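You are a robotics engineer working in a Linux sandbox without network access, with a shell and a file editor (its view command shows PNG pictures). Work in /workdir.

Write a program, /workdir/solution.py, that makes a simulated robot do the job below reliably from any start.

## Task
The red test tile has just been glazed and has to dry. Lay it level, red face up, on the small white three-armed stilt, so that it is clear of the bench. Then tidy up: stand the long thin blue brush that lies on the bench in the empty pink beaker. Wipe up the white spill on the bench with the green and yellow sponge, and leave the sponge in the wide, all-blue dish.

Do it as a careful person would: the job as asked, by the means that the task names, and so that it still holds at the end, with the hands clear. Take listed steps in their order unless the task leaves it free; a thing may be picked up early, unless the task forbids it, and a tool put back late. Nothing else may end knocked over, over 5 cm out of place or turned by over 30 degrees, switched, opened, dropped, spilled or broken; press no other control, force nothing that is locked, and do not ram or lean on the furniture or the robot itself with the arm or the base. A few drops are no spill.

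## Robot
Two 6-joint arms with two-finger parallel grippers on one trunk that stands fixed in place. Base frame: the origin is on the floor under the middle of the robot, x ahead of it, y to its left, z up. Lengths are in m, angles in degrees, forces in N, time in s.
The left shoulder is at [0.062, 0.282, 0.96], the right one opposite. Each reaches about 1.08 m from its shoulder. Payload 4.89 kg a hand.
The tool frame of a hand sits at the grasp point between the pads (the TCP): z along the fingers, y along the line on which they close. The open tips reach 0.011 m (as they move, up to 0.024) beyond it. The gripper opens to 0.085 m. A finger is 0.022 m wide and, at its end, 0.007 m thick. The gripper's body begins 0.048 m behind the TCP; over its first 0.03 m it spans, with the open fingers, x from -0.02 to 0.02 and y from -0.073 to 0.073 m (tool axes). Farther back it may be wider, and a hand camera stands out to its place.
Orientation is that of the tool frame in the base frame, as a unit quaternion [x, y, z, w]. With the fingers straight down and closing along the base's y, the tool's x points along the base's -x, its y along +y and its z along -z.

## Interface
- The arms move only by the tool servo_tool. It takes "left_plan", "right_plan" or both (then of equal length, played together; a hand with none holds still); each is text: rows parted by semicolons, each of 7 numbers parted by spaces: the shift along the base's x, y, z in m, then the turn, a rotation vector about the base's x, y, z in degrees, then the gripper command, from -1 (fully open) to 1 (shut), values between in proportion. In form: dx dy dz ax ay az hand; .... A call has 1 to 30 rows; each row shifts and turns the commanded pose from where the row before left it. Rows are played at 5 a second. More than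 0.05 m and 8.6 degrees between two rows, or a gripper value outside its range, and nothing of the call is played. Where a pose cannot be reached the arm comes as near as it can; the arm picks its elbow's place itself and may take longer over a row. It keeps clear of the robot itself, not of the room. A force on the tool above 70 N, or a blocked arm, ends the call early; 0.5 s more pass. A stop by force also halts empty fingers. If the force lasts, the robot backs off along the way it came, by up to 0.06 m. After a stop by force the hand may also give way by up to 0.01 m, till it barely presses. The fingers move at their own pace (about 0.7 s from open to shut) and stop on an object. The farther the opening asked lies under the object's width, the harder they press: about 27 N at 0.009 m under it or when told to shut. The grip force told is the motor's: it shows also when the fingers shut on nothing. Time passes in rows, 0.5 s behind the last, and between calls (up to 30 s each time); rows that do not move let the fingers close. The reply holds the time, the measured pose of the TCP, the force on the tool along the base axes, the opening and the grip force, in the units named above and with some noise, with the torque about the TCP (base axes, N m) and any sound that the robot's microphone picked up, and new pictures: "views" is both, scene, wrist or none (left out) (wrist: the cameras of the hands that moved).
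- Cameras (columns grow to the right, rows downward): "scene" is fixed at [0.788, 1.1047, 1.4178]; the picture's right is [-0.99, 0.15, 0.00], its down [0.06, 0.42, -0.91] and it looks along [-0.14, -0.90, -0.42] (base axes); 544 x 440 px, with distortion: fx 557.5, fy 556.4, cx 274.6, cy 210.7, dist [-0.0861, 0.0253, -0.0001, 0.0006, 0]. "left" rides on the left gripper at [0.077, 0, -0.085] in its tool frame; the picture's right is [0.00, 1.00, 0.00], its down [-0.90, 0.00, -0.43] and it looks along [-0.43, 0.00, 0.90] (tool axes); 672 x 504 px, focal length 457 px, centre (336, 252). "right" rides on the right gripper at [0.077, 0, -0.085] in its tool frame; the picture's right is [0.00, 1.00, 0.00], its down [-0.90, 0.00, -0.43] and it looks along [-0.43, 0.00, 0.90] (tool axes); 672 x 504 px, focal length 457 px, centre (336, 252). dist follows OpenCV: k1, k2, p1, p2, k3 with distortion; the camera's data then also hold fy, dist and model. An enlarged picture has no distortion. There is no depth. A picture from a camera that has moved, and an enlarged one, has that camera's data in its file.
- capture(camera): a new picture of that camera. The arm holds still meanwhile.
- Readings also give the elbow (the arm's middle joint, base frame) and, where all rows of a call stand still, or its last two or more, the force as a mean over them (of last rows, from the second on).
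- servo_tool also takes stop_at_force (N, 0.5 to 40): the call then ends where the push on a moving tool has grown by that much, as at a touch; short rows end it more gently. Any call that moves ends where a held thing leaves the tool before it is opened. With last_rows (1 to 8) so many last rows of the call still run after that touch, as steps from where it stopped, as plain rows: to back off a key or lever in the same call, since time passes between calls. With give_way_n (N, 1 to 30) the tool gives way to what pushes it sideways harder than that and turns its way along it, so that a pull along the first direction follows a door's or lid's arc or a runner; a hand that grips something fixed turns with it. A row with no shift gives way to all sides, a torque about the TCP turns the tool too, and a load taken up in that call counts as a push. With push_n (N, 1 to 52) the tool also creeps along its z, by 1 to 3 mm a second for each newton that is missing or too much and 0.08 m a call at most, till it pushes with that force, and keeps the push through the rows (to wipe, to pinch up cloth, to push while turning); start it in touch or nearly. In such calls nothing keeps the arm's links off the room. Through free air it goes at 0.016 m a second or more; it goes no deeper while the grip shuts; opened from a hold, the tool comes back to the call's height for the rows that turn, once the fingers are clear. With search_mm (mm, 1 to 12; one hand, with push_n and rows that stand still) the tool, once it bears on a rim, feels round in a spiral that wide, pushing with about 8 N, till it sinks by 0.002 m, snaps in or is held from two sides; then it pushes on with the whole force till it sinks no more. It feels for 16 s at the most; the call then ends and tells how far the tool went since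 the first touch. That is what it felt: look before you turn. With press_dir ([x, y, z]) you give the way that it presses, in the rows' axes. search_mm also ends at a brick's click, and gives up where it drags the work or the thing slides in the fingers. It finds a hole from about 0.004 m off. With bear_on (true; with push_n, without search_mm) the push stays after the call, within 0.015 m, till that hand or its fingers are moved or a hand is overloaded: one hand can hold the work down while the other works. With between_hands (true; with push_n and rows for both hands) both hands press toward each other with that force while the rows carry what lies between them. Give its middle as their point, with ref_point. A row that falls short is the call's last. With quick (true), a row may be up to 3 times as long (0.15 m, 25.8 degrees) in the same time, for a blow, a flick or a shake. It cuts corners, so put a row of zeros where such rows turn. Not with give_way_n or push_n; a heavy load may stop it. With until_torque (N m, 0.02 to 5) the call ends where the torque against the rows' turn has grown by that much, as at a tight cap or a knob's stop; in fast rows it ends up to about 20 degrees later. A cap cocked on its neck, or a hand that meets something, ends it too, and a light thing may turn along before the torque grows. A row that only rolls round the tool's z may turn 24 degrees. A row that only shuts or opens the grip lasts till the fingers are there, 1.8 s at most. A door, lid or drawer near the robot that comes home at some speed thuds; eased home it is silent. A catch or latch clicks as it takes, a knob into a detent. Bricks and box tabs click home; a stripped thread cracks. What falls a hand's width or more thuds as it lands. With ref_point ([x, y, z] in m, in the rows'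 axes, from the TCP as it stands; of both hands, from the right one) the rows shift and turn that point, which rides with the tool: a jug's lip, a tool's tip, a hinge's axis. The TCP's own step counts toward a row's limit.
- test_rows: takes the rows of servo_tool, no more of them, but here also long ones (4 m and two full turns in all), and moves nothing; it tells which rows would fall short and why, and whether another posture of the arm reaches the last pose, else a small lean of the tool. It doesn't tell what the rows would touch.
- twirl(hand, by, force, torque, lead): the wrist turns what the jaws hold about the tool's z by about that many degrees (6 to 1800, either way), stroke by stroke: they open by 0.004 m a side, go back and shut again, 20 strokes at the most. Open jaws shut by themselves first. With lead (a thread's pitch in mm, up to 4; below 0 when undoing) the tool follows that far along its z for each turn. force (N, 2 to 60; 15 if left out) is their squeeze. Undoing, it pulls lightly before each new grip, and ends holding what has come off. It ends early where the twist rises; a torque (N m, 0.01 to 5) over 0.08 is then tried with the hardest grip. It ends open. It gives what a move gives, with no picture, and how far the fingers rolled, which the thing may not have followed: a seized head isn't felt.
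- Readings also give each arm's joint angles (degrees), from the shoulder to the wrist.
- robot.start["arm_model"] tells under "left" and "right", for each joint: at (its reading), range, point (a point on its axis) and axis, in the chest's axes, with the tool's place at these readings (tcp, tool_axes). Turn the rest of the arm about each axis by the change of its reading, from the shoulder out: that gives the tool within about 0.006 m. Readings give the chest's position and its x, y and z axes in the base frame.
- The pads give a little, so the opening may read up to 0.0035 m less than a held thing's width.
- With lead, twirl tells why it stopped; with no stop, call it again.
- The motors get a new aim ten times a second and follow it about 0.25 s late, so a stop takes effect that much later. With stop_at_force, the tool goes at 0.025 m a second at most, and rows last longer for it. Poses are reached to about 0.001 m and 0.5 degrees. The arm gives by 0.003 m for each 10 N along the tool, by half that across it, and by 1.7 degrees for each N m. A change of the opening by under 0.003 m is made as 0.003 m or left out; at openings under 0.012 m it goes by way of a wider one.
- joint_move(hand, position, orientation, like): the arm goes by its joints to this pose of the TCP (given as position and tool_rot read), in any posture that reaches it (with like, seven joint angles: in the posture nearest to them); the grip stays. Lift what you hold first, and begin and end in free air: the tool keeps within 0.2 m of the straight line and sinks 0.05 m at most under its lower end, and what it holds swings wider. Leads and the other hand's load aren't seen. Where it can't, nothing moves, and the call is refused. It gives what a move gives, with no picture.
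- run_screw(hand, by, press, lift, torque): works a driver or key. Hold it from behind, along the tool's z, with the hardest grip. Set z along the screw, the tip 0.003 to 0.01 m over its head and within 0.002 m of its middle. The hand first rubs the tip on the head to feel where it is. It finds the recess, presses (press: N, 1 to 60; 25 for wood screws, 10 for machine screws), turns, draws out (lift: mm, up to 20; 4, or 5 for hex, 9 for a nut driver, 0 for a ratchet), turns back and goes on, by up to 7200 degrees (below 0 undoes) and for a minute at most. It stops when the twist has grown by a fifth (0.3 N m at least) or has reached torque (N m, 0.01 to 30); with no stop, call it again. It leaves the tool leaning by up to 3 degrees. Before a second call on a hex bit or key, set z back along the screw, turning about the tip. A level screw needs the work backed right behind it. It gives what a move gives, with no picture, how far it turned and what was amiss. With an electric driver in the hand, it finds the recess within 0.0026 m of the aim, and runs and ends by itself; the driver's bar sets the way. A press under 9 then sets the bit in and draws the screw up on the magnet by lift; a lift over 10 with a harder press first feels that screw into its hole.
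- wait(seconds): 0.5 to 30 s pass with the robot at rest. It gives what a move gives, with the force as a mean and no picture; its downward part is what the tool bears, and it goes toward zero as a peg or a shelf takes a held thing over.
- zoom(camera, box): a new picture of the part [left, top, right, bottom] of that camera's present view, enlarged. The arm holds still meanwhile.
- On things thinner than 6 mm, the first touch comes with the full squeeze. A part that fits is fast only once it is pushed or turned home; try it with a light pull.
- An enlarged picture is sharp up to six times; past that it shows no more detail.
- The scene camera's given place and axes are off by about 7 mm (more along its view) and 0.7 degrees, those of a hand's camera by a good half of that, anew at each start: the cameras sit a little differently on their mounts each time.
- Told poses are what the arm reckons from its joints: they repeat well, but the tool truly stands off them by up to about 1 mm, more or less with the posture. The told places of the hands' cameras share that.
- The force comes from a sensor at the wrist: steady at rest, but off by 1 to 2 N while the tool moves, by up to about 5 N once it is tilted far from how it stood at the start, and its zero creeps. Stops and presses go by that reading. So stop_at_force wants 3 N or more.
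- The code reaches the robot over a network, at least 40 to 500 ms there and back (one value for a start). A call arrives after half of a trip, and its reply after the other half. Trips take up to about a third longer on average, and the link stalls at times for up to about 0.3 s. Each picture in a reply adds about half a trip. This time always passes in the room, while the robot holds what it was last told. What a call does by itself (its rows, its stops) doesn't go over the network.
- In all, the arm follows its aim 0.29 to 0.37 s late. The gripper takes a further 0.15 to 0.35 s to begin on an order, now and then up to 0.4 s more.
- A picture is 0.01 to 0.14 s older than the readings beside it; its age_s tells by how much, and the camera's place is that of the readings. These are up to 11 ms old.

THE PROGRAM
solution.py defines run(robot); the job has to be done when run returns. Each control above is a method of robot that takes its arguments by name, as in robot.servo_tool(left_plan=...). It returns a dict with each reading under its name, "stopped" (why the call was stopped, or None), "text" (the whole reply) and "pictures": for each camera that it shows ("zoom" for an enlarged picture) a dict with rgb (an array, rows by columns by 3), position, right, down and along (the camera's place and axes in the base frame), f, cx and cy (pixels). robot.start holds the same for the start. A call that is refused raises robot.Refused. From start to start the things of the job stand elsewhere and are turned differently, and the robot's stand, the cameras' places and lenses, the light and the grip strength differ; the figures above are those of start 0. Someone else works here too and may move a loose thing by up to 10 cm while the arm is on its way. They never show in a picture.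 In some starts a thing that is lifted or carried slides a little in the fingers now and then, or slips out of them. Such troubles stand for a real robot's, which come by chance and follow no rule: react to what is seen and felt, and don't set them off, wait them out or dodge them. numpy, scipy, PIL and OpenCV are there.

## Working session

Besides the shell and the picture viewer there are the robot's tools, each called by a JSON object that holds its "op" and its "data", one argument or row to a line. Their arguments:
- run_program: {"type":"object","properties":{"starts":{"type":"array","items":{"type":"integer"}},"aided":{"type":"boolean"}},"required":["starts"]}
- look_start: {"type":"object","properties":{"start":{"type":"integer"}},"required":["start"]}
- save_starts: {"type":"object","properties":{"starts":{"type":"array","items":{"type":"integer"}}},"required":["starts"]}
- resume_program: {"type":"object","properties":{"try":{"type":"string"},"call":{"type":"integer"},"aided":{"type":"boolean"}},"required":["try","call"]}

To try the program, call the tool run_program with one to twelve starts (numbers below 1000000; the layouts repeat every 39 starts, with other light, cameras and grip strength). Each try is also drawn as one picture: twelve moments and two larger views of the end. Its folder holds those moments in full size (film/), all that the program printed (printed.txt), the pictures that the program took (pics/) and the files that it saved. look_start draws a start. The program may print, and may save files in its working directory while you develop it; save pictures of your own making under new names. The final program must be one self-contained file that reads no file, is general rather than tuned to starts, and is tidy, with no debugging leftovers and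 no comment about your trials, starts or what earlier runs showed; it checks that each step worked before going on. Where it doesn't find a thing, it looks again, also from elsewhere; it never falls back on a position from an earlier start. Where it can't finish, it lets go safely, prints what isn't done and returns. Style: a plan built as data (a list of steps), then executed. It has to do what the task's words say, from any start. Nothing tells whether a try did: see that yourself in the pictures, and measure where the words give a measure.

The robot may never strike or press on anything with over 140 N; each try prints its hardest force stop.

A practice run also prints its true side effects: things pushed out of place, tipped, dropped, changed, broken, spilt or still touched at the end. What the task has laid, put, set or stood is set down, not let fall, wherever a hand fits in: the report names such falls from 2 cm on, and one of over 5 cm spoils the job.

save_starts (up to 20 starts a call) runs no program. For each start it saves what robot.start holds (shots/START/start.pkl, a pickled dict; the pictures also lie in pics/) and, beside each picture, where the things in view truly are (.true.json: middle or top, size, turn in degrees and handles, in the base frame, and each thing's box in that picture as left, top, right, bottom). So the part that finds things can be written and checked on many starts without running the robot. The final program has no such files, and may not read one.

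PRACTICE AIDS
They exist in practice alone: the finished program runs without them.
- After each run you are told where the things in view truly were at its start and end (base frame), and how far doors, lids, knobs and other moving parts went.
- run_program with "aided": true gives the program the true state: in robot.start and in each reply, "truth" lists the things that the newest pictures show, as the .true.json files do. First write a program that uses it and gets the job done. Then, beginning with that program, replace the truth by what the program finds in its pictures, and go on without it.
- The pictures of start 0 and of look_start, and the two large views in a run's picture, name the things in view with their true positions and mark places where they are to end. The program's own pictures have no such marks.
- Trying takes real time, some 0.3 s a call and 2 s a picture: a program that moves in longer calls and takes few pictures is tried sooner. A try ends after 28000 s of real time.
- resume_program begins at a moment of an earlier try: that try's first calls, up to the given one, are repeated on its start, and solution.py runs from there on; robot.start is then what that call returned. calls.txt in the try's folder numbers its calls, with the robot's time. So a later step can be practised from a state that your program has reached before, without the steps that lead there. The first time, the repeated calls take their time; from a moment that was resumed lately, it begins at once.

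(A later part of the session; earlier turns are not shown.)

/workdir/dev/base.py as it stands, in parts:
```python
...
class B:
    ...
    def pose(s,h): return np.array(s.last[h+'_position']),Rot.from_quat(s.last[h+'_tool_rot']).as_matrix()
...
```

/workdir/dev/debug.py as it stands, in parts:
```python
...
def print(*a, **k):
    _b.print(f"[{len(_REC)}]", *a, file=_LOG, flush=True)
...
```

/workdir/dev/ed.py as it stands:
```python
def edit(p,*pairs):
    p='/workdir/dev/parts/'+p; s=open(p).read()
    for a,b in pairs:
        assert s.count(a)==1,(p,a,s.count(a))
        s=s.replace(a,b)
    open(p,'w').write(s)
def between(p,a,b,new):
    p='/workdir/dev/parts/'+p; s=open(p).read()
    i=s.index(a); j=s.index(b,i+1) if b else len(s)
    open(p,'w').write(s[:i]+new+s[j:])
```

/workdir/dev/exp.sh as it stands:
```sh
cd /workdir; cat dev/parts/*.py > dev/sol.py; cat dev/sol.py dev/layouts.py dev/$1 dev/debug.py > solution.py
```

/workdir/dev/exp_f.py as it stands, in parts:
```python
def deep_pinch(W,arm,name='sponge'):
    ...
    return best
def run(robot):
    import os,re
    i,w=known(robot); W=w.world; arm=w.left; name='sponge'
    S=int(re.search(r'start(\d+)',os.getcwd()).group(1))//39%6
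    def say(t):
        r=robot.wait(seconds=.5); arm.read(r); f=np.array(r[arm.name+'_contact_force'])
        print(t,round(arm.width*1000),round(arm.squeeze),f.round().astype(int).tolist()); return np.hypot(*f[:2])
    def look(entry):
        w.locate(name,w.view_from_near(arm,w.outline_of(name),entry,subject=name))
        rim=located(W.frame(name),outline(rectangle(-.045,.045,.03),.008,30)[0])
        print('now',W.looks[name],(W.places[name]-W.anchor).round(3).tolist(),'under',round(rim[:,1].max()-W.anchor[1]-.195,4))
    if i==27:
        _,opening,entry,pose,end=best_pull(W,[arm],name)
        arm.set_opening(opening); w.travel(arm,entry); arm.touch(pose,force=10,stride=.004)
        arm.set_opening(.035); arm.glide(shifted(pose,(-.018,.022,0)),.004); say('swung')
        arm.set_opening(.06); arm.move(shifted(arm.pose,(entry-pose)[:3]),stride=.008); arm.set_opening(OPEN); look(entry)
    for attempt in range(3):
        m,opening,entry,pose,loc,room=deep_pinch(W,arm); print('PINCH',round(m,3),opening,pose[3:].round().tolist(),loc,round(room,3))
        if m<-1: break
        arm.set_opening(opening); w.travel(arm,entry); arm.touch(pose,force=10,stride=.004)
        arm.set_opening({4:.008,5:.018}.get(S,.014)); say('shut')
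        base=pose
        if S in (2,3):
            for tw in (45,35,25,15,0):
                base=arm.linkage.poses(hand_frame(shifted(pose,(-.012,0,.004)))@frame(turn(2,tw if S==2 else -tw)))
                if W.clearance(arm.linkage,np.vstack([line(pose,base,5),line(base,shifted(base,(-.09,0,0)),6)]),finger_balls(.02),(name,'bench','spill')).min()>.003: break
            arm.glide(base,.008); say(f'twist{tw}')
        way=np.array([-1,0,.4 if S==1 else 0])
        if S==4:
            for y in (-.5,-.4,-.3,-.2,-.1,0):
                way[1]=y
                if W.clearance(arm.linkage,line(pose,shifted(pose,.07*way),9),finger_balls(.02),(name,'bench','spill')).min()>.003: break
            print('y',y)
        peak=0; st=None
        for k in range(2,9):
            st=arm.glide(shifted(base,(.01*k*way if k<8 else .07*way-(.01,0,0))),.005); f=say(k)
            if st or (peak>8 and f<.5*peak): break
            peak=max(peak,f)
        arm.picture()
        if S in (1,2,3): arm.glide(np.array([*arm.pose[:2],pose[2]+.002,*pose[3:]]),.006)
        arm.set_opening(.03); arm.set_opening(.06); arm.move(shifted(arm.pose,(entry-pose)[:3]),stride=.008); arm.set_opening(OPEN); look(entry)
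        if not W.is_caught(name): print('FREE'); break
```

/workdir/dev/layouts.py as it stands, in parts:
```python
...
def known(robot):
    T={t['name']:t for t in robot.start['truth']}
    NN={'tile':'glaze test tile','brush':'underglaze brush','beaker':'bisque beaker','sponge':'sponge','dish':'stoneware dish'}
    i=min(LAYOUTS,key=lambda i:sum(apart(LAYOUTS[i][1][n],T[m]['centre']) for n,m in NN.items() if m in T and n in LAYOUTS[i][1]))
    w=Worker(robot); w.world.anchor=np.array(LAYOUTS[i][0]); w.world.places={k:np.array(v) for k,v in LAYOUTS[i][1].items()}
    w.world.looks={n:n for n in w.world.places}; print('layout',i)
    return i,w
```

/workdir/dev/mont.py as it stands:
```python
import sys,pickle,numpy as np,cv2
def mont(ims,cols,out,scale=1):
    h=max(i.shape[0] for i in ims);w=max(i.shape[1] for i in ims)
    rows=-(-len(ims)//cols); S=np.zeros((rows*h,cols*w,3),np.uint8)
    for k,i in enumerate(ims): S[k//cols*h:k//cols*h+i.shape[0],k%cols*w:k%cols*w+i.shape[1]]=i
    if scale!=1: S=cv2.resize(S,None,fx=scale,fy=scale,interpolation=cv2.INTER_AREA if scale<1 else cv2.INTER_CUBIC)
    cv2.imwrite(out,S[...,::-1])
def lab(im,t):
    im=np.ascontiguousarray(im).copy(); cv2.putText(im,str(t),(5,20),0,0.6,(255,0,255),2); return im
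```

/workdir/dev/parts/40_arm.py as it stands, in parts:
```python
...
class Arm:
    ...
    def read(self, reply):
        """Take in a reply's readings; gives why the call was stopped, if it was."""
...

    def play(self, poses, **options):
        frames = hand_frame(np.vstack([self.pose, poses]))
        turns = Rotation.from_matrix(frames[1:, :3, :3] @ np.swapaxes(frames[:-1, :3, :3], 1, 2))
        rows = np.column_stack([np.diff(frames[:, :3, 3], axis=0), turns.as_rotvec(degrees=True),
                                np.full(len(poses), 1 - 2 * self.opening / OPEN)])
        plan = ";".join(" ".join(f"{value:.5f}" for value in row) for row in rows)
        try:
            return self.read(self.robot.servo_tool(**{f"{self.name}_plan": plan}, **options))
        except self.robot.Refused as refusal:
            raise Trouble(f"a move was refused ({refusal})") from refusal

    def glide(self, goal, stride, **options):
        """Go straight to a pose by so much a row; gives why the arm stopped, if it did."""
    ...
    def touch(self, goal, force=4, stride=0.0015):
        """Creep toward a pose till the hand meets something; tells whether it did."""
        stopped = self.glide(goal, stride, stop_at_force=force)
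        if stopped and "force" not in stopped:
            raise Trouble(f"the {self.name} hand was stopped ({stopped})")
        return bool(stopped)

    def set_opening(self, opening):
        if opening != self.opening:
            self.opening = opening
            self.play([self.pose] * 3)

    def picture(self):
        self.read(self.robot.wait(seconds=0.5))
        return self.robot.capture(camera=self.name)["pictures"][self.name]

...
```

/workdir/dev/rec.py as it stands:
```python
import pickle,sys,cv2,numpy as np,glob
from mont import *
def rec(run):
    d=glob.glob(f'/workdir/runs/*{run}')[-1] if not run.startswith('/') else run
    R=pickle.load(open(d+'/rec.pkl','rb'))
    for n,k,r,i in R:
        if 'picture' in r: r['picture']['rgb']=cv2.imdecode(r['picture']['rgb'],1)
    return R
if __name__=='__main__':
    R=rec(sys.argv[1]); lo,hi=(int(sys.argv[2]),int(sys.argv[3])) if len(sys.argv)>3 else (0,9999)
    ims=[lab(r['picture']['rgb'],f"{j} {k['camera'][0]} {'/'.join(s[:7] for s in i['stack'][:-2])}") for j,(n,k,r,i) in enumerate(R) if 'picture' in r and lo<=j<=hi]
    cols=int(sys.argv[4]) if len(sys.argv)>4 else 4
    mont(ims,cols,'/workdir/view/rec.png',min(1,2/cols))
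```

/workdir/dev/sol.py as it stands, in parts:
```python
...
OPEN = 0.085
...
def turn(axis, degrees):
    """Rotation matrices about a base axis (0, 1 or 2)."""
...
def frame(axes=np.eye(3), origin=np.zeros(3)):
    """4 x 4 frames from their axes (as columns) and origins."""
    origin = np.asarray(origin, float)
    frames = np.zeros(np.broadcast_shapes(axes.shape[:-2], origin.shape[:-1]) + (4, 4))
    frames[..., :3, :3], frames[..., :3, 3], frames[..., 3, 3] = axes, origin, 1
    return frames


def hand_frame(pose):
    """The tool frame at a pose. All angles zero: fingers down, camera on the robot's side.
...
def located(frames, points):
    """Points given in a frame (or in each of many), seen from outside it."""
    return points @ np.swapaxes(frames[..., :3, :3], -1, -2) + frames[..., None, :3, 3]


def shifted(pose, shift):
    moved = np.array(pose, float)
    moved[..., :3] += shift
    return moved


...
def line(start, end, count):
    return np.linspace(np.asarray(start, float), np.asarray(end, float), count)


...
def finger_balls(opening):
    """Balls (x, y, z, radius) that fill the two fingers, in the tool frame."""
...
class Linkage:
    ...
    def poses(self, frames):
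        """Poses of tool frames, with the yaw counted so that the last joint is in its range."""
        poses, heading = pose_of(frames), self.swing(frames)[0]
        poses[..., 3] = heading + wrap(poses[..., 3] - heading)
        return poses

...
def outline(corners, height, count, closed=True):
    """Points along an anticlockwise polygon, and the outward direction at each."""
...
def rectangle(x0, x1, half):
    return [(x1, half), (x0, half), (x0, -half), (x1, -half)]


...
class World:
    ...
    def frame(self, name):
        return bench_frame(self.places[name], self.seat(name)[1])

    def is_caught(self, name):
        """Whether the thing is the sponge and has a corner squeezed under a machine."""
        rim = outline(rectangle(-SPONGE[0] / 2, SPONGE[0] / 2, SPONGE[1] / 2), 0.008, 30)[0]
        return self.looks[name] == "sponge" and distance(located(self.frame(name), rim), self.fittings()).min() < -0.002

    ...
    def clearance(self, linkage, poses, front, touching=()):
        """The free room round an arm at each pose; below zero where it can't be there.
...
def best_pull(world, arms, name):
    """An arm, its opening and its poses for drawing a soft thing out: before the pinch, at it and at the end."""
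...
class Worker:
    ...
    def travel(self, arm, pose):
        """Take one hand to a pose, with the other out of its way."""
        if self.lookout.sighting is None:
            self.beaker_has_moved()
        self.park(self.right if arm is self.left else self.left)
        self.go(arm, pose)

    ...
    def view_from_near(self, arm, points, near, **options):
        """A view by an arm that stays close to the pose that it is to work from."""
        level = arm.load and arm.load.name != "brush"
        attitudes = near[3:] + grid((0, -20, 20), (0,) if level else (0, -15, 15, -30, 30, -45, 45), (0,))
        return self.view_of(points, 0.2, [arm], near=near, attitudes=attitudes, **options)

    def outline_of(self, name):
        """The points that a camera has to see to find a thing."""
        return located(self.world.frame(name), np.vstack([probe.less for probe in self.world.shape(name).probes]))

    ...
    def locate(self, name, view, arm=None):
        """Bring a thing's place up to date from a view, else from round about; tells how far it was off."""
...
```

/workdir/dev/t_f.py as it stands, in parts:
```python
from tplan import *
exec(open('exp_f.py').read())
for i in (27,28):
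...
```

```bash
cd /workdir/dev; cat > cmd.py_ <<'E'
E
rm cmd.py_; cat > tcmd.py <<'E'
from sol import *
from rec import rec
import sys
R=rec(sys.argv[1]); c=None
for j,(n,k,r,i) in enumerate(R):
    if n!='servo_tool' or 'left_plan' not in k: continue
    p=np.array(r['left_position']); rows=np.array([[float(x) for x in row.split()] for row in k['left_plan'].split(';')])
    c=p if c is None else c+rows[:,:3].sum(0)
    if int(sys.argv[2])<=j<=int(sys.argv[3]): print(j,len(rows),((c-p)*1000).round(1),p,r['left_contact_force'],r['left_grip_width'],r['stopped'])
    if r['stopped']: c=p
E
python tcmd.py 023_start28 0 30; python tcmd.py 023_start67 6 40; cat ../runs/023_start28/calls.txt | tail -4 | cut -c1-300
```

```text
2 6 [0. 0. 0.] [0.552  0.0061 1.1757] [-0.2, -0.1, -0.8] 0.0851 None
3 9 [ 0.6 -0.5  0.2] [ 0.7966 -0.031   0.9489] [0.1, 0.6, -1.5] 0.0851 None
4 15 [-1.2  1.5 -0.8] [ 0.8396 -0.0308  0.9101] [-0.4, 0.6, -0.5] 0.0851 None
5 3 [-0.1  1.  -6.9] [ 0.8385 -0.0303  0.9162] [-2.5, 2.2, 9.6] 0.0188 None
7 5 [ -4.5   0.5 -11.6] [ 0.8222 -0.0282  0.9136] [11.1, 1.9, 17.4] 0.0185 None
9 3 [ -5.8   0.1 -15.5] [ 0.8092 -0.0284  0.913 ] [13.8, 2.4, 24.1] 0.0182 None
11 3 [ -7.2  -0.7 -18.8] [ 0.7995 -0.0279  0.9125] [17.3, 2.1, 29.3] 0.0182 None
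13 3 [ -7.8  -0.9 -21.3] [ 0.7887 -0.0284  0.9116] [18.7, 4.2, 32.4] 0.0182 None
15 3 [ -7.1  -0.8 -21.8] [ 0.7773 -0.0289  0.9096] [17.6, 5.9, 34.2] 0.0182 None
17 2 [ -1.6   1.1 -18.6] [ 0.7626 -0.0306  0.9059] [0.7, 2.7, 30.4] 0.0152 None
21 3 [ -1.2   1.8 -25.4] [ 0.7622 -0.0313  0.9127] [-0.7, 1.3, 4.8] 0.0307 None
22 3 [ -1.7   2.3 -26.3] [ 0.7627 -0.0318  0.9136] [1.3, -1.2, 1.3] 0.0597 None
23 8 [-0.4  1.  -0. ] [ 0.7206 -0.0332  0.9273] [0.7, 0.8, -1.2] 0.0601 None
7 4 [-4.  -2.6 -3.6] [ 0.8221 -0.027   0.9151] [9.4, 4.8, 5.5] 0.0204 None
9 4 [-5.1 -3.6 -1.3] [ 0.8091 -0.0278  0.9188] [13.2, 6.9, 2.5] 0.02 None
11 3 [-2.2 -0.4 -2. ] [ 0.7946 -0.0318  0.9253] [2.1, 0.0, 3.9] 0.0148 None
15 3 [-0.7  1.3 -8.2] [ 0.7931 -0.0335  0.9171] [2.2, -1.3, 12.5] 0.0148 None
16 3 [ -1.3   2.5 -13.7] [ 0.7937 -0.0347  0.9226] [2.1, -0.3, 2.8] 0.0304 None
17 3 [ -1.7   2.8 -13.3] [ 0.7941 -0.035   0.9222] [1.6, 0.8, 0.5] 0.0604 None
18 8 [ 0.1  0.  -0.4] [ 0.7516 -0.035   0.9493] [0.9, 1.9, -1.1] 0.0604 None
19 3 [ 0.   0.  -0.6] [ 0.7517 -0.035   0.9495] [0.8, 1.7, -1.4] 0.0852 None
20 2 [-1.1 -0.6 -0.9] [ 0.7586 -0.0341  1.023 ] [0.6, 1.1, -1.1] 0.0852 None
23 3 [-0.9 -0.7 -0.5] [ 0.7944 -0.0309  0.949 ] [0.5, 1.2, -0.4] 0.0852 None
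24 15 [-1.  -1.  -0.6] [ 0.8348 -0.0299  0.9092] [0.0, 0.9, 0.2] 0.0852 None
25 3 [ 0.  -1.8 -5.7] [ 0.8338 -0.0291  0.9143] [-2.6, 4.5, 8.4] 0.0204 None
27 4 [-4.4 -4.1 -4.1] [ 0.8191 -0.028   0.9155] [10.4, 6.9, 6.2] 0.0204 None
29 4 [-3.5 -2.9 -4. ] [ 0.8043 -0.0311  0.921 ] [7.7, 3.7, 6.4] 0.0168 None
31 2 [-1.5 -0.3 -3.6] [ 0.7932 -0.0323  0.9241] [3.5, 0.0, 4.6] 0.0152 None
35 3 [-0.8  0.3 -9.5] [ 0.7925 -0.0329  0.917 ] [3.1, -0.8, 13.3] 0.0152 None
36 3 [ -2.1   1.  -16.2] [ 0.7938 -0.0336  0.9237] [2.2, 0.4, 3.3] 0.0304 None
37 3 [ -2.4   1.  -15.9] [ 0.7941 -0.0336  0.9234] [0.3, 1.3, -0.7] 0.0604 None
38 8 [-1.  -1.  -0.3] [ 0.752  -0.0332  0.9478] [0.6, 1.2, -0.9] 0.0604 None
21 40.3 s capture
22 42.9 s servo_tool
23 45.3 s servo_tool
24 47.8 s servo_tool
```

```bash
cd /workdir/dev; python - <<'E'
from ed import *
edit('parts/40_arm.py',
('''    def play(self, poses, **options):
        frames = hand_frame(np.vstack([self.pose, poses]))
''','''    def play(self, poses, start=None, **options):
        """Go through poses. Under a load the hand lags behind its aim; start then tells where that was."""
        frames = hand_frame(np.vstack([self.pose if start is None else start, poses]))
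'''))
s=open('exp_f.py').read()
head=s[:s.index('def run(robot)')]
open('exp_g.py','w').write(head+'''
def run(robot):
    import os,re
    i,w=known(robot); W=w.world; arm=w.left; name='sponge'
    S=int(re.search(r'start(\\d+)',os.getcwd()).group(1))//39
    TW,ASK,PRESS,SHALLOW=[(45,.006,0,0),(70,.006,0,0),(45,.006,.008,0),(70,.006,.008,0),(70,0,0,1),(95,.006,.004,0),(45,0,.004,1),(70,0,.004,0)][S]
    def say(t):
        r=robot.wait(seconds=.5); arm.read(r); f=np.array(r[arm.name+'_contact_force'])
        print(t,round(arm.width*1000),round(arm.squeeze),f.round().astype(int).tolist()); return np.hypot(*f[:2])
    def look(entry):
        w.locate(name,w.view_from_near(arm,w.outline_of(name),entry,subject=name))
        rim=located(W.frame(name),outline(rectangle(-.045,.045,.03),.008,30)[0])
        print('now',W.looks[name],(W.places[name]-W.anchor).round(3).tolist(),'under',round(rim[:,1].max()-W.anchor[1]-.195,4))
    for attempt in range(3):
        if SHALLOW: _,opening,entry,pose,_=best_pull(W,[arm],name)
        else: m,opening,entry,pose,loc,room=deep_pinch(W,arm)
        print('PINCH',opening,pose[3:].round().tolist())
        arm.set_opening(opening); w.travel(arm,entry); arm.touch(pose,force=10,stride=.004)
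        arm.set_opening(ASK); say('shut')
        for tw in np.arange(TW,-1,-5):
            ks=np.arange(0,25); ps=np.array([arm.linkage.poses(hand_frame(shifted(pose,(-.005*k,0,0)))@frame(turn(2,tw*min(k/6,1)))) for k in ks])
            if W.clearance(arm.linkage,ps[1:],finger_balls(.02),(name,'bench','spill')).min()>.003: break
        ps[1:,2]+=.003-PRESS*np.minimum(ks[1:]/6,1); print('tw',tw)
        peak=0
        for k in range(6,25,2):
            a=0 if k==6 else k-2
            st=arm.play(np.vstack([line(p,q,3)[1:] for p,q in zip(ps[a:k],ps[a+1:k+1])]),start=ps[a]); f=say(k//2)
            if st or (peak>8 and f<.35*peak): break
            peak=max(peak,f)
        arm.picture()
        back=np.array([*ps[k,:2],pose[2]+.003,*pose[3:]])
        if not st: arm.play(line(ps[k],back,16)[1:],start=ps[k])
        arm.opening=.03; arm.play([back]*3,start=back); arm.set_opening(.065); arm.picture()
        arm.glide(shifted(arm.pose,(entry-pose)[:3]),.008); arm.set_opening(OPEN); look(entry)
        if not W.is_caught(name): print('FREE'); break
''')
E
sh exp.sh exp_g.py; cd ..; python -c "import solution"; rm -f log.txt
```

```text
Traceback (most recent call last):
  File "<stdin>", line 2, in <module>
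  File "/workdir/dev/ed.py", line 2, in edit
    p='/workdir/dev/parts/'+p; s=open(p).read()
                                 ~~~~^^^
FileNotFoundError: [Errno 2] No such file or directory: '/workdir/dev/parts/parts/40_arm.py'
cat: dev/exp_g.py: No such file or directory
```

{"op": "run_program", "data": {
  "starts": [27,66,105,144,183,222,261,300,28,106,145],
  "aided": true
}}

```text
start 27: the program ran to its end; ended at 827 s after 448 calls; force stops 0; side effects: clay sponge tipped; clay sponge was dropped, not set down; clay sponge was laid on the spill, not wiped over it; picture: runs/024_start27/film.png
truly, at the start (base frame, m): glaze test tile middle [0.659, 0.106, 0.884], turned 66.0 degrees; kiln stilt middle [0.806, 0.301, 0.884], turned -178.0 degrees; underglaze brush middle [0.916, 0.269, 0.884], turned 75.0 degrees; bisque beaker middle [0.727, 0.402, 0.932], turned 58.0 degrees; sponge middle [1.027, 0.073, 0.896]; stoneware dish middle [0.834, -0.326, 0.895], turned -89.0 degrees; powdered enamel plaque middle [0.689, 0.28, 0.882], turned -80.0 degrees; underglaze pan middle [0.719, -0.28, 0.89], turned -90.0 degrees
truly, at the end (base frame, m): glaze test tile middle [0.814, 0.301, 0.892], turned 75.0 degrees; kiln stilt middle [0.806, 0.301, 0.884], turned -178.0 degrees; underglaze brush middle [0.728, 0.444, 0.974], turned -88.0 degrees; bisque beaker middle [0.721, 0.47, 0.932], turned 59.0 degrees; sponge middle [1.008, 0.015, 0.899]; stoneware dish middle [0.834, -0.326, 0.895], turned -89.0 degrees; clay slug middle [0.63, -0.45, 0.902], turned -90.0 degrees
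truly, parts that move: clay extruder ram slides from 0 (shut) to 75 (open) mm: -0 at the start, -0 to -0 on the way, -0 at the end; clay extruder lever turns from 0 (shut) to 70 (open) degrees: -0 at the start, -0 to -0 on the way, -0 at the end; clay bench stamps drawer slides from 0 (shut) to 317 (open) mm: 0 at the start, 0 to 0 on the way, 0 at the end; tile press lever turns from 0 (shut) to 70 (open) degrees: -0 at the start, -0 to -0 on the way, -0 at the end; tile press ram slides from 0 (shut) to 60 (open) mm: -0 at the start, -0 to -0 on the way, -0 at the end; banding wheel top turns from 0 (shut) to 360 (open) degrees: -0 at the start, -0 to -0 on the way, -0 at the end; clay bench cloths drawer slides from 0 (shut) to 317 (open) mm: 0 at the start, 0 to 0 on the way, 0 at the end; clay bench sponges drawer slides from 0 (shut) to 317 (open) mm: 0 at the start, 0 to 0 on the way, 0 at the end

start 66: the program did not end by itself; ended at 332 s after 238 calls; force stops 0; side effects: clay sponge tipped; clay sponge was dropped, not set down; clay sponge was laid on the spill, not wiped over it; picture: runs/024_start66/film.png
truly, at the start (base frame, m): glaze test tile middle [0.659, 0.106, 0.884], turned 66.0 degrees; kiln stilt middle [0.806, 0.301, 0.884], turned -178.0 degrees; underglaze brush middle [0.916, 0.269, 0.884], turned 75.0 degrees; bisque beaker middle [0.727, 0.402, 0.932], turned 58.0 degrees; sponge middle [1.027, 0.073, 0.896]; stoneware dish middle [0.834, -0.326, 0.895], turned -89.0 degrees; powdered enamel plaque middle [0.689, 0.28, 0.882], turned -80.0 degrees; underglaze pan middle [0.719, -0.28, 0.89], turned -90.0 degrees
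truly, at the end (base frame, m): glaze test tile middle [0.814, 0.301, 0.892], turned 90.0 degrees; kiln stilt middle [0.806, 0.301, 0.884], turned -178.0 degrees; underglaze brush middle [0.732, 0.376, 0.974], turned -89.0 degrees; bisque beaker middle [0.727, 0.402, 0.932], turned 58.0 degrees; sponge middle [0.657, -0.409, 0.923]; stoneware dish middle [0.834, -0.326, 0.895], turned -89.0 degrees; underglaze pan middle [0.719, -0.28, 0.89], turned -90.0 degrees; clay slug middle [0.63, -0.45, 0.902], turned -90.0 degrees; clay scrap middle [0.7, -0.55, 0.907], turned -90.0 degrees; clay bench stamps drawer middle [0.756, -0.221, 0.76], slid to 0.0 (shut 0.0, open 0.317); clay tile blank middle [0.83, -0.55, 0.886], turned -90.0 degrees; clay bench tests drawer middle [0.756, -0.221, 0.65], slid to 0.0 (shut 0.0, open 0.317); clay extruder ram middle [1.01, -0.08, 1.156], slid to -0.0 (shut 0.0, open 0.075)
truly, parts that move: clay extruder ram slides from 0 (shut) to 75 (open) mm: -0 at the start, -0 to -0 on the way, -0 at the end; clay extruder lever turns from 0 (shut) to 70 (open) degrees: -0 at the start, -0 to -0 on the way, -0 at the end; clay bench stamps drawer slides from 0 (shut) to 317 (open) mm: 0 at the start, 0 to 0 on the way, 0 at the end; tile press lever turns from 0 (shut) to 70 (open) degrees: -0 at the start, -0 to -0 on the way, -0 at the end; tile press ram slides from 0 (shut) to 60 (open) mm: -0 at the start, -0 to -0 on the way, -0 at the end; banding wheel top turns from 0 (shut) to 360 (open) degrees: -0 at the start, -0 to -0 on the way, -0 at the end; clay bench sponges drawer slides from 0 (shut) to 317 (open) mm: 0 at the start, 0 to 0 on the way, 0 at the end; clay bench cloths drawer slides from 0 (shut) to 317 (open) mm: 0 at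 the start, 0 to 0 on the way, 0 at the end

start 105: the program ran to its end; ended at 952 s after 513 calls; force stops 0; side effects: clay sponge tipped; clay sponge on the floor; clay sponge was dropped, not set down; clay sponge was laid on the spill, not wiped over it; picture: runs/024_start105/film.png
truly, at the start (base frame, m): glaze test tile middle [0.659, 0.106, 0.884], turned 66.0 degrees; kiln stilt middle [0.806, 0.301, 0.884], turned -178.0 degrees; underglaze brush middle [0.916, 0.269, 0.884], turned 75.0 degrees; bisque beaker middle [0.727, 0.402, 0.932], turned 58.0 degrees; sponge middle [1.027, 0.073, 0.896]; stoneware dish middle [0.834, -0.326, 0.895], turned -89.0 degrees
truly, at the end (base frame, m): glaze test tile middle [0.814, 0.3, 0.892], turned 90.0 degrees; kiln stilt middle [0.806, 0.301, 0.884], turned -178.0 degrees; underglaze brush middle [0.732, 0.376, 0.974], turned -89.0 degrees; bisque beaker middle [0.727, 0.402, 0.932], turned 58.0 degrees; stoneware dish middle [0.834, -0.326, 0.895], turned -89.0 degrees; clay extruder ram middle [1.01, -0.08, 1.156], slid to -0.0 (shut 0.0, open 0.075); tile press lever middle [0.993, 0.158, 1.233], turned to -0.0 degrees (shut 0.0, open 70.0); tile press ram middle [1.015, 0.2, 1.009], slid to -0.0 (shut 0.0, open 0.06); clay extruder lever middle [1.001, -0.122, 1.328], turned to -0.0 degrees (shut 0.0, open 70.0); powdered enamel plaque middle [0.689, 0.28, 0.882], turned -80.0 degrees; underglaze pan middle [0.719, -0.28, 0.89], turned -90.0 degrees; clay slug middle [0.63, -0.45, 0.902], turned -90.0 degrees; clay bench cloths drawer middle [0.756, 0.221, 0.76], slid to 0.0 (shut 0.0, open 0.317)
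truly, parts that move: clay extruder ram slides from 0 (shut) to 75 (open) mm: -0 at the start, -0 to -0 on the way, -0 at the end; clay extruder lever turns from 0 (shut) to 70 (open) degrees: -0 at the start, -0 to -0 on the way, -0 at the end; clay bench stamps drawer slides from 0 (shut) to 317 (open) mm: 0 at the start, 0 to 0 on the way, 0 at the end; tile press lever turns from 0 (shut) to 70 (open) degrees: -0 at the start, -0 to -0 on the way, -0 at the end; tile press ram slides from 0 (shut) to 60 (open) mm: -0 at the start, -0 to -0 on the way, -0 at the end; banding wheel top turns from 0 (shut) to 360 (open) degrees: -0 at the start, -0 to -0 on the way, -0 at the end; clay bench sponges drawer slides from 0 (shut) to 317 (open) mm: 0 at the start, 0 to 0 on the way, 0 at the end; clay bench cloths drawer slides from 0 (shut) to 317 (open) mm: 0 at the start, 0 to 0 on the way, 0 at the end
RuntimeError: dev time limit

start 144: the program ran to its end; ended at 423 s after 275 calls; force stops 0; side effects: clay sponge tipped; picture: runs/024_start144/film.png
truly, at the start (base frame, m): glaze test tile middle [0.659, 0.106, 0.884], turned 66.0 degrees; kiln stilt middle [0.806, 0.301, 0.884], turned -178.0 degrees; underglaze brush middle [0.916, 0.269, 0.884], turned 75.0 degrees; bisque beaker middle [0.727, 0.402, 0.932], turned 58.0 degrees; sponge middle [1.027, 0.073, 0.896]; stoneware dish middle [0.834, -0.326, 0.895], turned -89.0 degrees; powdered enamel plaque middle [0.689, 0.28, 0.882], turned -80.0 degrees; underglaze pan middle [0.719, -0.28, 0.89], turned -90.0 degrees
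truly, at the end (base frame, m): glaze test tile middle [0.813, 0.301, 0.892], turned 75.0 degrees; kiln stilt middle [0.806, 0.301, 0.884], turned -178.0 degrees; underglaze brush middle [0.73, 0.376, 0.974], turned -89.0 degrees; bisque beaker middle [0.727, 0.402, 0.932], turned 58.0 degrees; sponge middle [0.835, -0.324, 0.907]; stoneware dish middle [0.834, -0.326, 0.895], turned -89.0 degrees; clay slug middle [0.63, -0.45, 0.902], turned -90.0 degrees
truly, parts that move: clay extruder ram slides from 0 (shut) to 75 (open) mm: -0 at the start, -0 to -0 on the way, -0 at the end; clay extruder lever turns from 0 (shut) to 70 (open) degrees: -0 at the start, -0 to -0 on the way, -0 at the end; clay bench stamps drawer slides from 0 (shut) to 317 (open) mm: 0 at the start, 0 to 0 on the way, 0 at the end; tile press lever turns from 0 (shut) to 70 (open) degrees: -0 at the start, -0 to -0 on the way, -0 at the end; tile press ram slides from 0 (shut) to 60 (open) mm: -0 at the start, -0 to -0 on the way, -0 at the end; banding wheel top turns from 0 (shut) to 360 (open) degrees: -0 at the start, -0 to -0 on the way, -0 at the end; pug mill lid turns from 0 (shut) to 100 (open) degrees: -0 at the start, -0 to -0 on the way, -0 at the end; pug mill power switch turns from 0 (shut) to 50 (open) degrees: -0 at the start, -0 to -0 on the way, -0 at the end

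start 183: the program ran to its end; ended at 949 s after 511 calls; force stops 0; side effects: none; picture: runs/024_start183/film.png
truly, at the start (base frame, m): glaze test tile middle [0.659, 0.106, 0.884], turned 66.0 degrees; kiln stilt middle [0.806, 0.301, 0.884], turned -178.0 degrees; underglaze brush middle [0.916, 0.269, 0.884], turned 75.0 degrees; bisque beaker middle [0.727, 0.402, 0.932], turned 58.0 degrees; sponge middle [1.027, 0.073, 0.896]; stoneware dish middle [0.834, -0.326, 0.895], turned -89.0 degrees
truly, at the end (base frame, m): glaze test tile middle [0.815, 0.303, 0.892], turned 88.0 degrees; kiln stilt middle [0.806, 0.301, 0.884], turned -178.0 degrees; underglaze brush middle [0.72, 0.427, 0.972], turned 106.0 degrees; bisque beaker middle [0.727, 0.402, 0.932], turned 58.0 degrees; sponge middle [0.834, -0.329, 0.907]; stoneware dish middle [0.834, -0.326, 0.895], turned -89.0 degrees; clay slug middle [0.63, -0.45, 0.902], turned -90.0 degrees
truly, parts that move: clay extruder ram slides from 0 (shut) to 75 (open) mm: -0 at the start, -0 to -0 on the way, -0 at the end; clay extruder lever turns from 0 (shut) to 70 (open) degrees: -0 at the start, -0 to -0 on the way, -0 at the end; clay bench stamps drawer slides from 0 (shut) to 317 (open) mm: 0 at the start, 0 to 0 on the way, 0 at the end; tile press lever turns from 0 (shut) to 70 (open) degrees: -0 at the start, -0 to -0 on the way, -0 at the end; tile press ram slides from 0 (shut) to 60 (open) mm: -0 at the start, -0 to -0 on the way, 0 at the end; banding wheel top turns from 0 (shut) to 360 (open) degrees: -0 at the start, -0 to -0 on the way, -0 at the end; clay bench cloths drawer slides from 0 (shut) to 317 (open) mm: 0 at the start, 0 to 0 on the way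, 0 at the end; clay bench sponges drawer slides from 0 (shut) to 317 (open) mm: 0 at the start, 0 to 0 on the way, 0 at the end

start 222: the program ran to its end; ended at 952 s after 607 calls; force stops 0; side effects: clay sponge tipped; clay sponge on the floor; clay sponge was dropped, not set down; clay sponge was laid on the spill, not wiped over it; picture: runs/024_start222/film.png
truly, at the start (base frame, m): glaze test tile middle [0.659, 0.106, 0.884], turned 66.0 degrees; kiln stilt middle [0.806, 0.301, 0.884], turned -178.0 degrees; underglaze brush middle [0.916, 0.269, 0.884], turned 75.0 degrees; bisque beaker middle [0.727, 0.402, 0.932], turned 58.0 degrees; sponge middle [1.027, 0.073, 0.896]; stoneware dish middle [0.834, -0.326, 0.895], turned -89.0 degrees; powdered enamel plaque middle [0.689, 0.28, 0.882], turned -80.0 degrees
truly, at the end (base frame, m): glaze test tile middle [0.814, 0.299, 0.892], turned 150.0 degrees; kiln stilt middle [0.806, 0.3, 0.884], turned -178.0 degrees; underglaze brush middle [0.777, 0.391, 0.972], turned -121.0 degrees; bisque beaker middle [0.79, 0.413, 0.932], turned 60.0 degrees; sponge middle [-0.325, -0.358, 0.033]; stoneware dish middle [0.834, -0.326, 0.895], turned -89.0 degrees; clay scrap middle [0.7, -0.55, 0.907], turned -90.0 degrees; pug mill lid middle [1.016, -0.629, 1.087], turned to -0.0 degrees (shut 0.0, open 100.0); clay slug middle [0.63, -0.45, 0.902], turned -90.0 degrees
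truly, parts that move: clay extruder ram slides from 0 (shut) to 75 (open) mm: -0 at the start, -0 to -0 on the way, -0 at the end; clay bench stamps drawer slides from 0 (shut) to 317 (open) mm: 0 at the start, 0 to 0 on the way, 0 at the end; tile press lever turns from 0 (shut) to 70 (open) degrees: -0 at the start, -0 to -0 on the way, -0 at the end; tile press ram slides from 0 (shut) to 60 (open) mm: -0 at the start, -0 to -0 on the way, -0 at the end; clay extruder lever turns from 0 (shut) to 70 (open) degrees: -0 at the start, -0 to -0 on the way, -0 at the end; banding wheel top turns from 0 (shut) to 360 (open) degrees: -0 at the start, -0 to -0 on the way, -0 at the end; clay bench cloths drawer slides from 0 (shut) to 317 (open) mm: 0 at the start, 0 to 0 on the way, 0 at the end; clay bench sponges drawer slides from 0 (shut) to 317 (open) mm: 0 at the start, 0 to 0 on the way, 0 at the end
RuntimeError: dev time limit

start 261: the program ran to its end; ended at 731 s after 352 calls; force stops 0; side effects: clay sponge tipped; picture: runs/024_start261/film.png
truly, at the start (base frame, m): glaze test tile middle [0.659, 0.106, 0.884], turned 66.0 degrees; kiln stilt middle [0.806, 0.301, 0.884], turned -178.0 degrees; underglaze brush middle [0.916, 0.269, 0.884], turned 75.0 degrees; bisque beaker middle [0.727, 0.402, 0.932], turned 58.0 degrees; sponge middle [1.027, 0.073, 0.896]; stoneware dish middle [0.834, -0.326, 0.895], turned -89.0 degrees
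truly, at the end (base frame, m): glaze test tile middle [0.813, 0.301, 0.892], turned 75.0 degrees; kiln stilt middle [0.806, 0.301, 0.884], turned -178.0 degrees; underglaze brush middle [0.732, 0.376, 0.974], turned -86.0 degrees; bisque beaker middle [0.727, 0.402, 0.932], turned 58.0 degrees; sponge middle [0.832, -0.324, 0.907]; stoneware dish middle [0.834, -0.326, 0.895], turned -89.0 degrees; clay slug middle [0.63, -0.45, 0.902], turned -90.0 degrees
truly, parts that move: clay extruder ram slides from 0 (shut) to 75 (open) mm: -0 at the start, -0 to -0 on the way, -0 at the end; clay extruder lever turns from 0 (shut) to 70 (open) degrees: -0 at the start, -0 to -0 on the way, -0 at the end; clay bench stamps drawer slides from 0 (shut) to 317 (open) mm: 0 at the start, 0 to 0 on the way, 0 at the end; tile press lever turns from 0 (shut) to 70 (open) degrees: -0 at the start, -0 to -0 on the way, -0 at the end; tile press ram slides from 0 (shut) to 60 (open) mm: -0 at the start, -0 to -0 on the way, -0 at the end; banding wheel top turns from 0 (shut) to 360 (open) degrees: -0 at the start, -0 to -0 on the way, -0 at the end; clay bench cloths drawer slides from 0 (shut) to 317 (open) mm: 0 at the start, 0 to 0 on the way, 0 at the end; clay bench sponges drawer slides from 0 (shut) to 317 (open) mm: 0 at the start, 0 to 0 on the way, 0 at the end

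start 300: the program ran to its end; ended at 952 s after 448 calls; force stops 0; side effects: clay sponge was dropped, not set down; clay sponge was laid on the spill, not wiped over it; picture: runs/024_start300/film.png
truly, at the start (base frame, m): glaze test tile middle [0.659, 0.106, 0.884], turned 66.0 degrees; kiln stilt middle [0.806, 0.301, 0.884], turned -178.0 degrees; underglaze brush middle [0.916, 0.269, 0.884], turned 75.0 degrees; bisque beaker middle [0.727, 0.402, 0.932], turned 58.0 degrees; sponge middle [1.027, 0.073, 0.896]; stoneware dish middle [0.834, -0.326, 0.895], turned -89.0 degrees; powdered enamel plaque middle [0.689, 0.28, 0.882], turned -80.0 degrees
truly, at the end (base frame, m): glaze test tile middle [0.813, 0.301, 0.892], turned 75.0 degrees; underglaze brush middle [0.734, 0.376, 0.974], turned -86.0 degrees; bisque beaker middle [0.727, 0.402, 0.932], turned 58.0 degrees; sponge middle [1.058, 0.098, 0.903]; stoneware dish middle [0.834, -0.326, 0.895], turned -89.0 degrees; tile press ram middle [1.015, 0.2, 1.009], slid to -0.0 (shut 0.0, open 0.06); tile press lever middle [0.993, 0.158, 1.233], turned to -0.0 degrees (shut 0.0, open 70.0); clay extruder ram middle [1.01, -0.08, 1.156], slid to -0.0 (shut 0.0, open 0.075); clay extruder lever middle [1.001, -0.122, 1.328], turned to -0.0 degrees (shut 0.0, open 70.0); powdered enamel plaque middle [0.689, 0.28, 0.882], turned -80.0 degrees; clay bench cloths drawer middle [0.756, 0.221, 0.76], slid to 0.0 (shut 0.0, open 0.317); banding wheel top middle [1.02, 0.47, 0.96], turned to -0.0 degrees (shut 0.0, open 360.0); clay slug middle [0.63, -0.45, 0.902], turned -90.0 degrees; banding wheel middle [1.02, 0.47, 0.915], turned -90.0 degrees
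truly, parts that move: clay extruder ram slides from 0 (shut) to 75 (open) mm: -0 at the start, -0 to -0 on the way, -0 at the end; clay bench stamps drawer slides from 0 (shut) to 317 (open) mm: 0 at the start, 0 to 0 on the way, 0 at the end; tile press lever turns from 0 (shut) to 70 (open) degrees: -0 at the start, -0 to -0 on the way, -0 at the end; tile press ram slides from 0 (shut) to 60 (open) mm: -0 at the start, -0 to -0 on the way, -0 at the end; clay extruder lever turns from 0 (shut) to 70 (open) degrees: -0 at the start, -0 to -0 on the way, -0 at the end; banding wheel top turns from 0 (shut) to 360 (open) degrees: -0 at the start, -0 to -0 on the way, -0 at the end; clay bench cloths drawer slides from 0 (shut) to 317 (open) mm: 0 at the start, 0 to 0 on the way, 0 at the end; clay bench tools drawer slides from 0 (shut) to 317 (open) mm: 0 at the start, 0 to 0 on the way, 0 at the end
RuntimeError: dev time limit

start 28: the program ran to its end; ended at 954 s after 415 calls; force stops 0; side effects: clay sponge was laid on the spill, not wiped over it; picture: runs/024_start28/film.png
truly, at the start (base frame, m): glaze test tile middle [0.415, -0.012, 0.884], turned -159.0 degrees; kiln stilt middle [0.344, 0.071, 0.884], turned 77.0 degrees; underglaze brush middle [0.548, 0.124, 0.884], turned 69.0 degrees; bisque beaker middle [0.452, 0.448, 0.932], turned 86.0 degrees; sponge middle [0.852, -0.023, 0.896]; stoneware dish middle [0.62, -0.34, 0.895], turned 5.0 degrees; tile press lever middle [0.743, 0.058, 1.233], turned to -0.0 degrees (shut 0.0, open 70.0); clay extruder ram middle [0.76, -0.18, 1.156], slid to -0.0 (shut 0.0, open 0.075); powdered enamel plaque middle [0.45, 0.18, 0.882], turned -80.0 degrees; tile press ram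 middle [0.765, 0.1, 1.009], slid to -0.0 (shut 0.0, open 0.06); underglaze pan middle [0.48, -0.38, 0.89], turned -90.0 degrees
truly, at the end (base frame, m): glaze test tile middle [0.342, 0.065, 0.892], turned 180.0 degrees; underglaze brush middle [0.439, 0.47, 0.973], turned 119.0 degrees; bisque beaker middle [0.452, 0.448, 0.932], turned 86.0 degrees; sponge middle [0.833, -0.039, 0.896]; stoneware dish middle [0.62, -0.34, 0.895], turned 5.0 degrees; clay bench cloths drawer middle [0.506, 0.121, 0.76], slid to 0.0 (shut 0.0, open 0.317); tile press ram middle [0.765, 0.1, 1.009], slid to -0.0 (shut 0.0, open 0.06); powdered enamel plaque middle [0.45, 0.18, 0.882], turned -80.0 degrees; clay bench tools drawer middle [0.506, 0.121, 0.65], slid to 0.0 (shut 0.0, open 0.317); clay bench stamps drawer middle [0.506, -0.321, 0.76], slid to 0.0 (shut 0.0, open 0.317); clay extruder ram middle [0.76, -0.18, 1.156], slid to -0.0 (shut 0.0, open 0.075); clay slug middle [0.38, -0.55, 0.902], turned -90.0 degrees; underglaze pan middle [0.48, -0.38, 0.89], turned -90.0 degrees; tile press lever middle [0.743, 0.058, 1.233], turned to -0.0 degrees (shut 0.0, open 70.0); clay bench tests drawer middle [0.506, -0.321, 0.65], slid to 0.0 (shut 0.0, open 0.317); clay scrap middle [0.45, -0.65, 0.907], turned -90.0 degrees
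truly, parts that move: tile press lever turns from 0 (shut) to 70 (open) degrees: -0 at the start, -0 to -0 on the way, -0 at the end; clay extruder ram slides from 0 (shut) to 75 (open) mm: -0 at the start, -0 to -0 on the way, -0 at the end; tile press ram slides from 0 (shut) to 60 (open) mm: -0 at the start, -0 to -0 on the way, -0 at the end; clay bench stamps drawer slides from 0 (shut) to 317 (open) mm: 0 at the start, 0 to 0 on the way, 0 at the end; clay extruder lever turns from 0 (shut) to 70 (open) degrees: -0 at the start, -0 to -0 on the way, -0 at the end; pug mill lid turns from 0 (shut) to 100 (open) degrees: -0 at the start, -0 to -0 on the way, -0 at the end; banding wheel top turns from 0 (shut) to 360 (open) degrees: -0 at the start, -0 to -0 on the way, -0 at the end; clay bench cloths drawer slides from 0 (shut) to 317 (open) mm: 0 at the start, 0 to 0 on the way, 0 at the end
RuntimeError: dev time limit

start 106: the program ran to its end; ended at 951 s after 483 calls; force stops 0; side effects: clay sponge tipped; clay sponge was laid on the spill, not wiped over it; picture: runs/024_start106/film.png
truly, at the start (base frame, m): glaze test tile middle [0.415, -0.012, 0.884], turned -159.0 degrees; kiln stilt middle [0.344, 0.071, 0.884], turned 77.0 degrees; underglaze brush middle [0.548, 0.124, 0.884], turned 69.0 degrees; bisque beaker middle [0.452, 0.448, 0.932], turned 86.0 degrees; sponge middle [0.852, -0.023, 0.896]; stoneware dish middle [0.62, -0.34, 0.895], turned 4.0 degrees; clay extruder lever middle [0.751, -0.222, 1.328], turned to -0.0 degrees (shut 0.0, open 70.0); clay extruder ram middle [0.76, -0.18, 1.156], slid to -0.0 (shut 0.0, open 0.075); tile press lever middle [0.743, 0.058, 1.233], turned to -0.0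 degrees (shut 0.0, open 70.0); powdered enamel plaque middle [0.45, 0.18, 0.882], turned -80.0 degrees; underglaze pan middle [0.48, -0.38, 0.89], turned -90.0 degrees
truly, at the end (base frame, m): glaze test tile middle [0.341, 0.064, 0.892], turned -180.0 degrees; underglaze brush middle [0.438, 0.47, 0.973], turned 110.0 degrees; bisque beaker middle [0.452, 0.448, 0.932], turned 86.0 degrees; sponge middle [0.596, -0.075, 0.896]; stoneware dish middle [0.62, -0.34, 0.895], turned 4.0 degrees; clay extruder ram middle [0.76, -0.18, 1.156], slid to -0.0 (shut 0.0, open 0.075); tile press ram middle [0.765, 0.1, 1.009], slid to -0.0 (shut 0.0, open 0.06); tile press lever middle [0.743, 0.058, 1.233], turned to -0.0 degrees (shut 0.0, open 70.0); powdered enamel plaque middle [0.45, 0.18, 0.882], turned -80.0 degrees; underglaze pan middle [0.48, -0.38, 0.89], turned -90.0 degrees; clay extruder lever middle [0.751, -0.222, 1.328], turned to -0.0 degrees (shut 0.0, open 70.0); stoneware clay lump middle [0.45, 0.7, 0.934]; terracotta clay lump middle [0.6, 0.68, 0.934]
truly, parts that move: clay extruder lever turns from 0 (shut) to 70 (open) degrees: -0 at the start, -0 to -0 on the way, -0 at the end; clay extruder ram slides from 0 (shut) to 75 (open) mm: -0 at the start, -0 to -0 on the way, -0 at the end; tile press lever turns from 0 (shut) to 70 (open) degrees: -0 at the start, -0 to -0 on the way, -0 at the end; tile press ram slides from 0 (shut) to 60 (open) mm: -0 at the start, -0 to -0 on the way, -0 at the end; pug mill lid turns from 0 (shut) to 100 (open) degrees: -0 at the start, -0 to -0 on the way, -0 at the end; banding wheel top turns from 0 (shut) to 360 (open) degrees: -0 at the start, -0 to -0 on the way, -0 at the end; clay bench cloths drawer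 slides from 0 (shut) to 317 (open) mm: 0 at the start, 0 to 0 on the way, 0 at the end; clay bench tools drawer slides from 0 (shut) to 317 (open) mm: 0 at the start, 0 to 0 on the way, 0 at the end
RuntimeError: dev time limit

start 145: the program ran to its end; ended at 855 s after 409 calls; force stops 0; side effects: none; picture: runs/024_start145/film.png
truly, at the start (base frame, m): glaze test tile middle [0.415, -0.012, 0.884], turned -159.0 degrees; kiln stilt middle [0.344, 0.071, 0.884], turned 77.0 degrees; underglaze brush middle [0.548, 0.124, 0.884], turned 69.0 degrees; bisque beaker middle [0.452, 0.448, 0.932], turned 86.0 degrees; sponge middle [0.852, -0.023, 0.896]; stoneware dish middle [0.62, -0.34, 0.895], turned 5.0 degrees; tile press lever middle [0.743, 0.058, 1.233], turned to -0.0 degrees (shut 0.0, open 70.0); powdered enamel plaque middle [0.45, 0.18, 0.882], turned -80.0 degrees; tile press ram middle [0.765, 0.1, 1.009], slid to -0.0 (shut 0.0, open 0.06); banding wheel top middle [0.77, 0.37, 0.96], turned to -0.0 degrees (shut 0.0, open 360.0); clay extruder lever middle [0.751, -0.222, 1.328], turned to -0.0 degrees (shut 0.0, open 70.0); banding wheel middle [0.77, 0.37, 0.915], turned -90.0 degrees; clay extruder ram middle [0.76, -0.18, 1.156], slid to -0.0 (shut 0.0, open 0.075)
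truly, at the end (base frame, m): glaze test tile middle [0.338, 0.062, 0.892], turned -180.0 degrees; underglaze brush middle [0.436, 0.469, 0.973], turned 122.0 degrees; bisque beaker middle [0.452, 0.448, 0.932], turned 86.0 degrees; sponge middle [0.621, -0.339, 0.907]; stoneware dish middle [0.62, -0.34, 0.895], turned 5.0 degrees; clay slug middle [0.38, -0.55, 0.902], turned -90.0 degrees; underglaze pan middle [0.48, -0.38, 0.89], turned -90.0 degrees; clay scrap middle [0.45, -0.65, 0.907], turned -90.0 degrees; terracotta clay lump middle [0.6, 0.68, 0.934]
truly, parts that move: tile press lever turns from 0 (shut) to 70 (open) degrees: -0 at the start, -0 to -0 on the way, -0 at the end; tile press ram slides from 0 (shut) to 60 (open) mm: -0 at the start, -0 to -0 on the way, -0 at the end; banding wheel top turns from 0 (shut) to 360 (open) degrees: -0 at the start, -0 to -0 on the way, -0 at the end; clay extruder lever turns from 0 (shut) to 70 (open) degrees: -0 at the start, -0 to -0 on the way, -0 at the end; clay extruder ram slides from 0 (shut) to 75 (open) mm: -0 at the start, -0 to -0 on the way, -0 at the end; pug mill lid turns from 0 (shut) to 100 (open) degrees: -0 at the start, -0 to -0 on the way, -0 at the end; clay bench cloths drawer slides from 0 (shut) to 317 (open) mm: 0 at the start, 0 to 0 on the way, 0 at the end; clay bench tools drawer slides from 0 (shut) to 317 (open) mm: 0 at the start, 0 to 0 on the way, 0 at the end
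```

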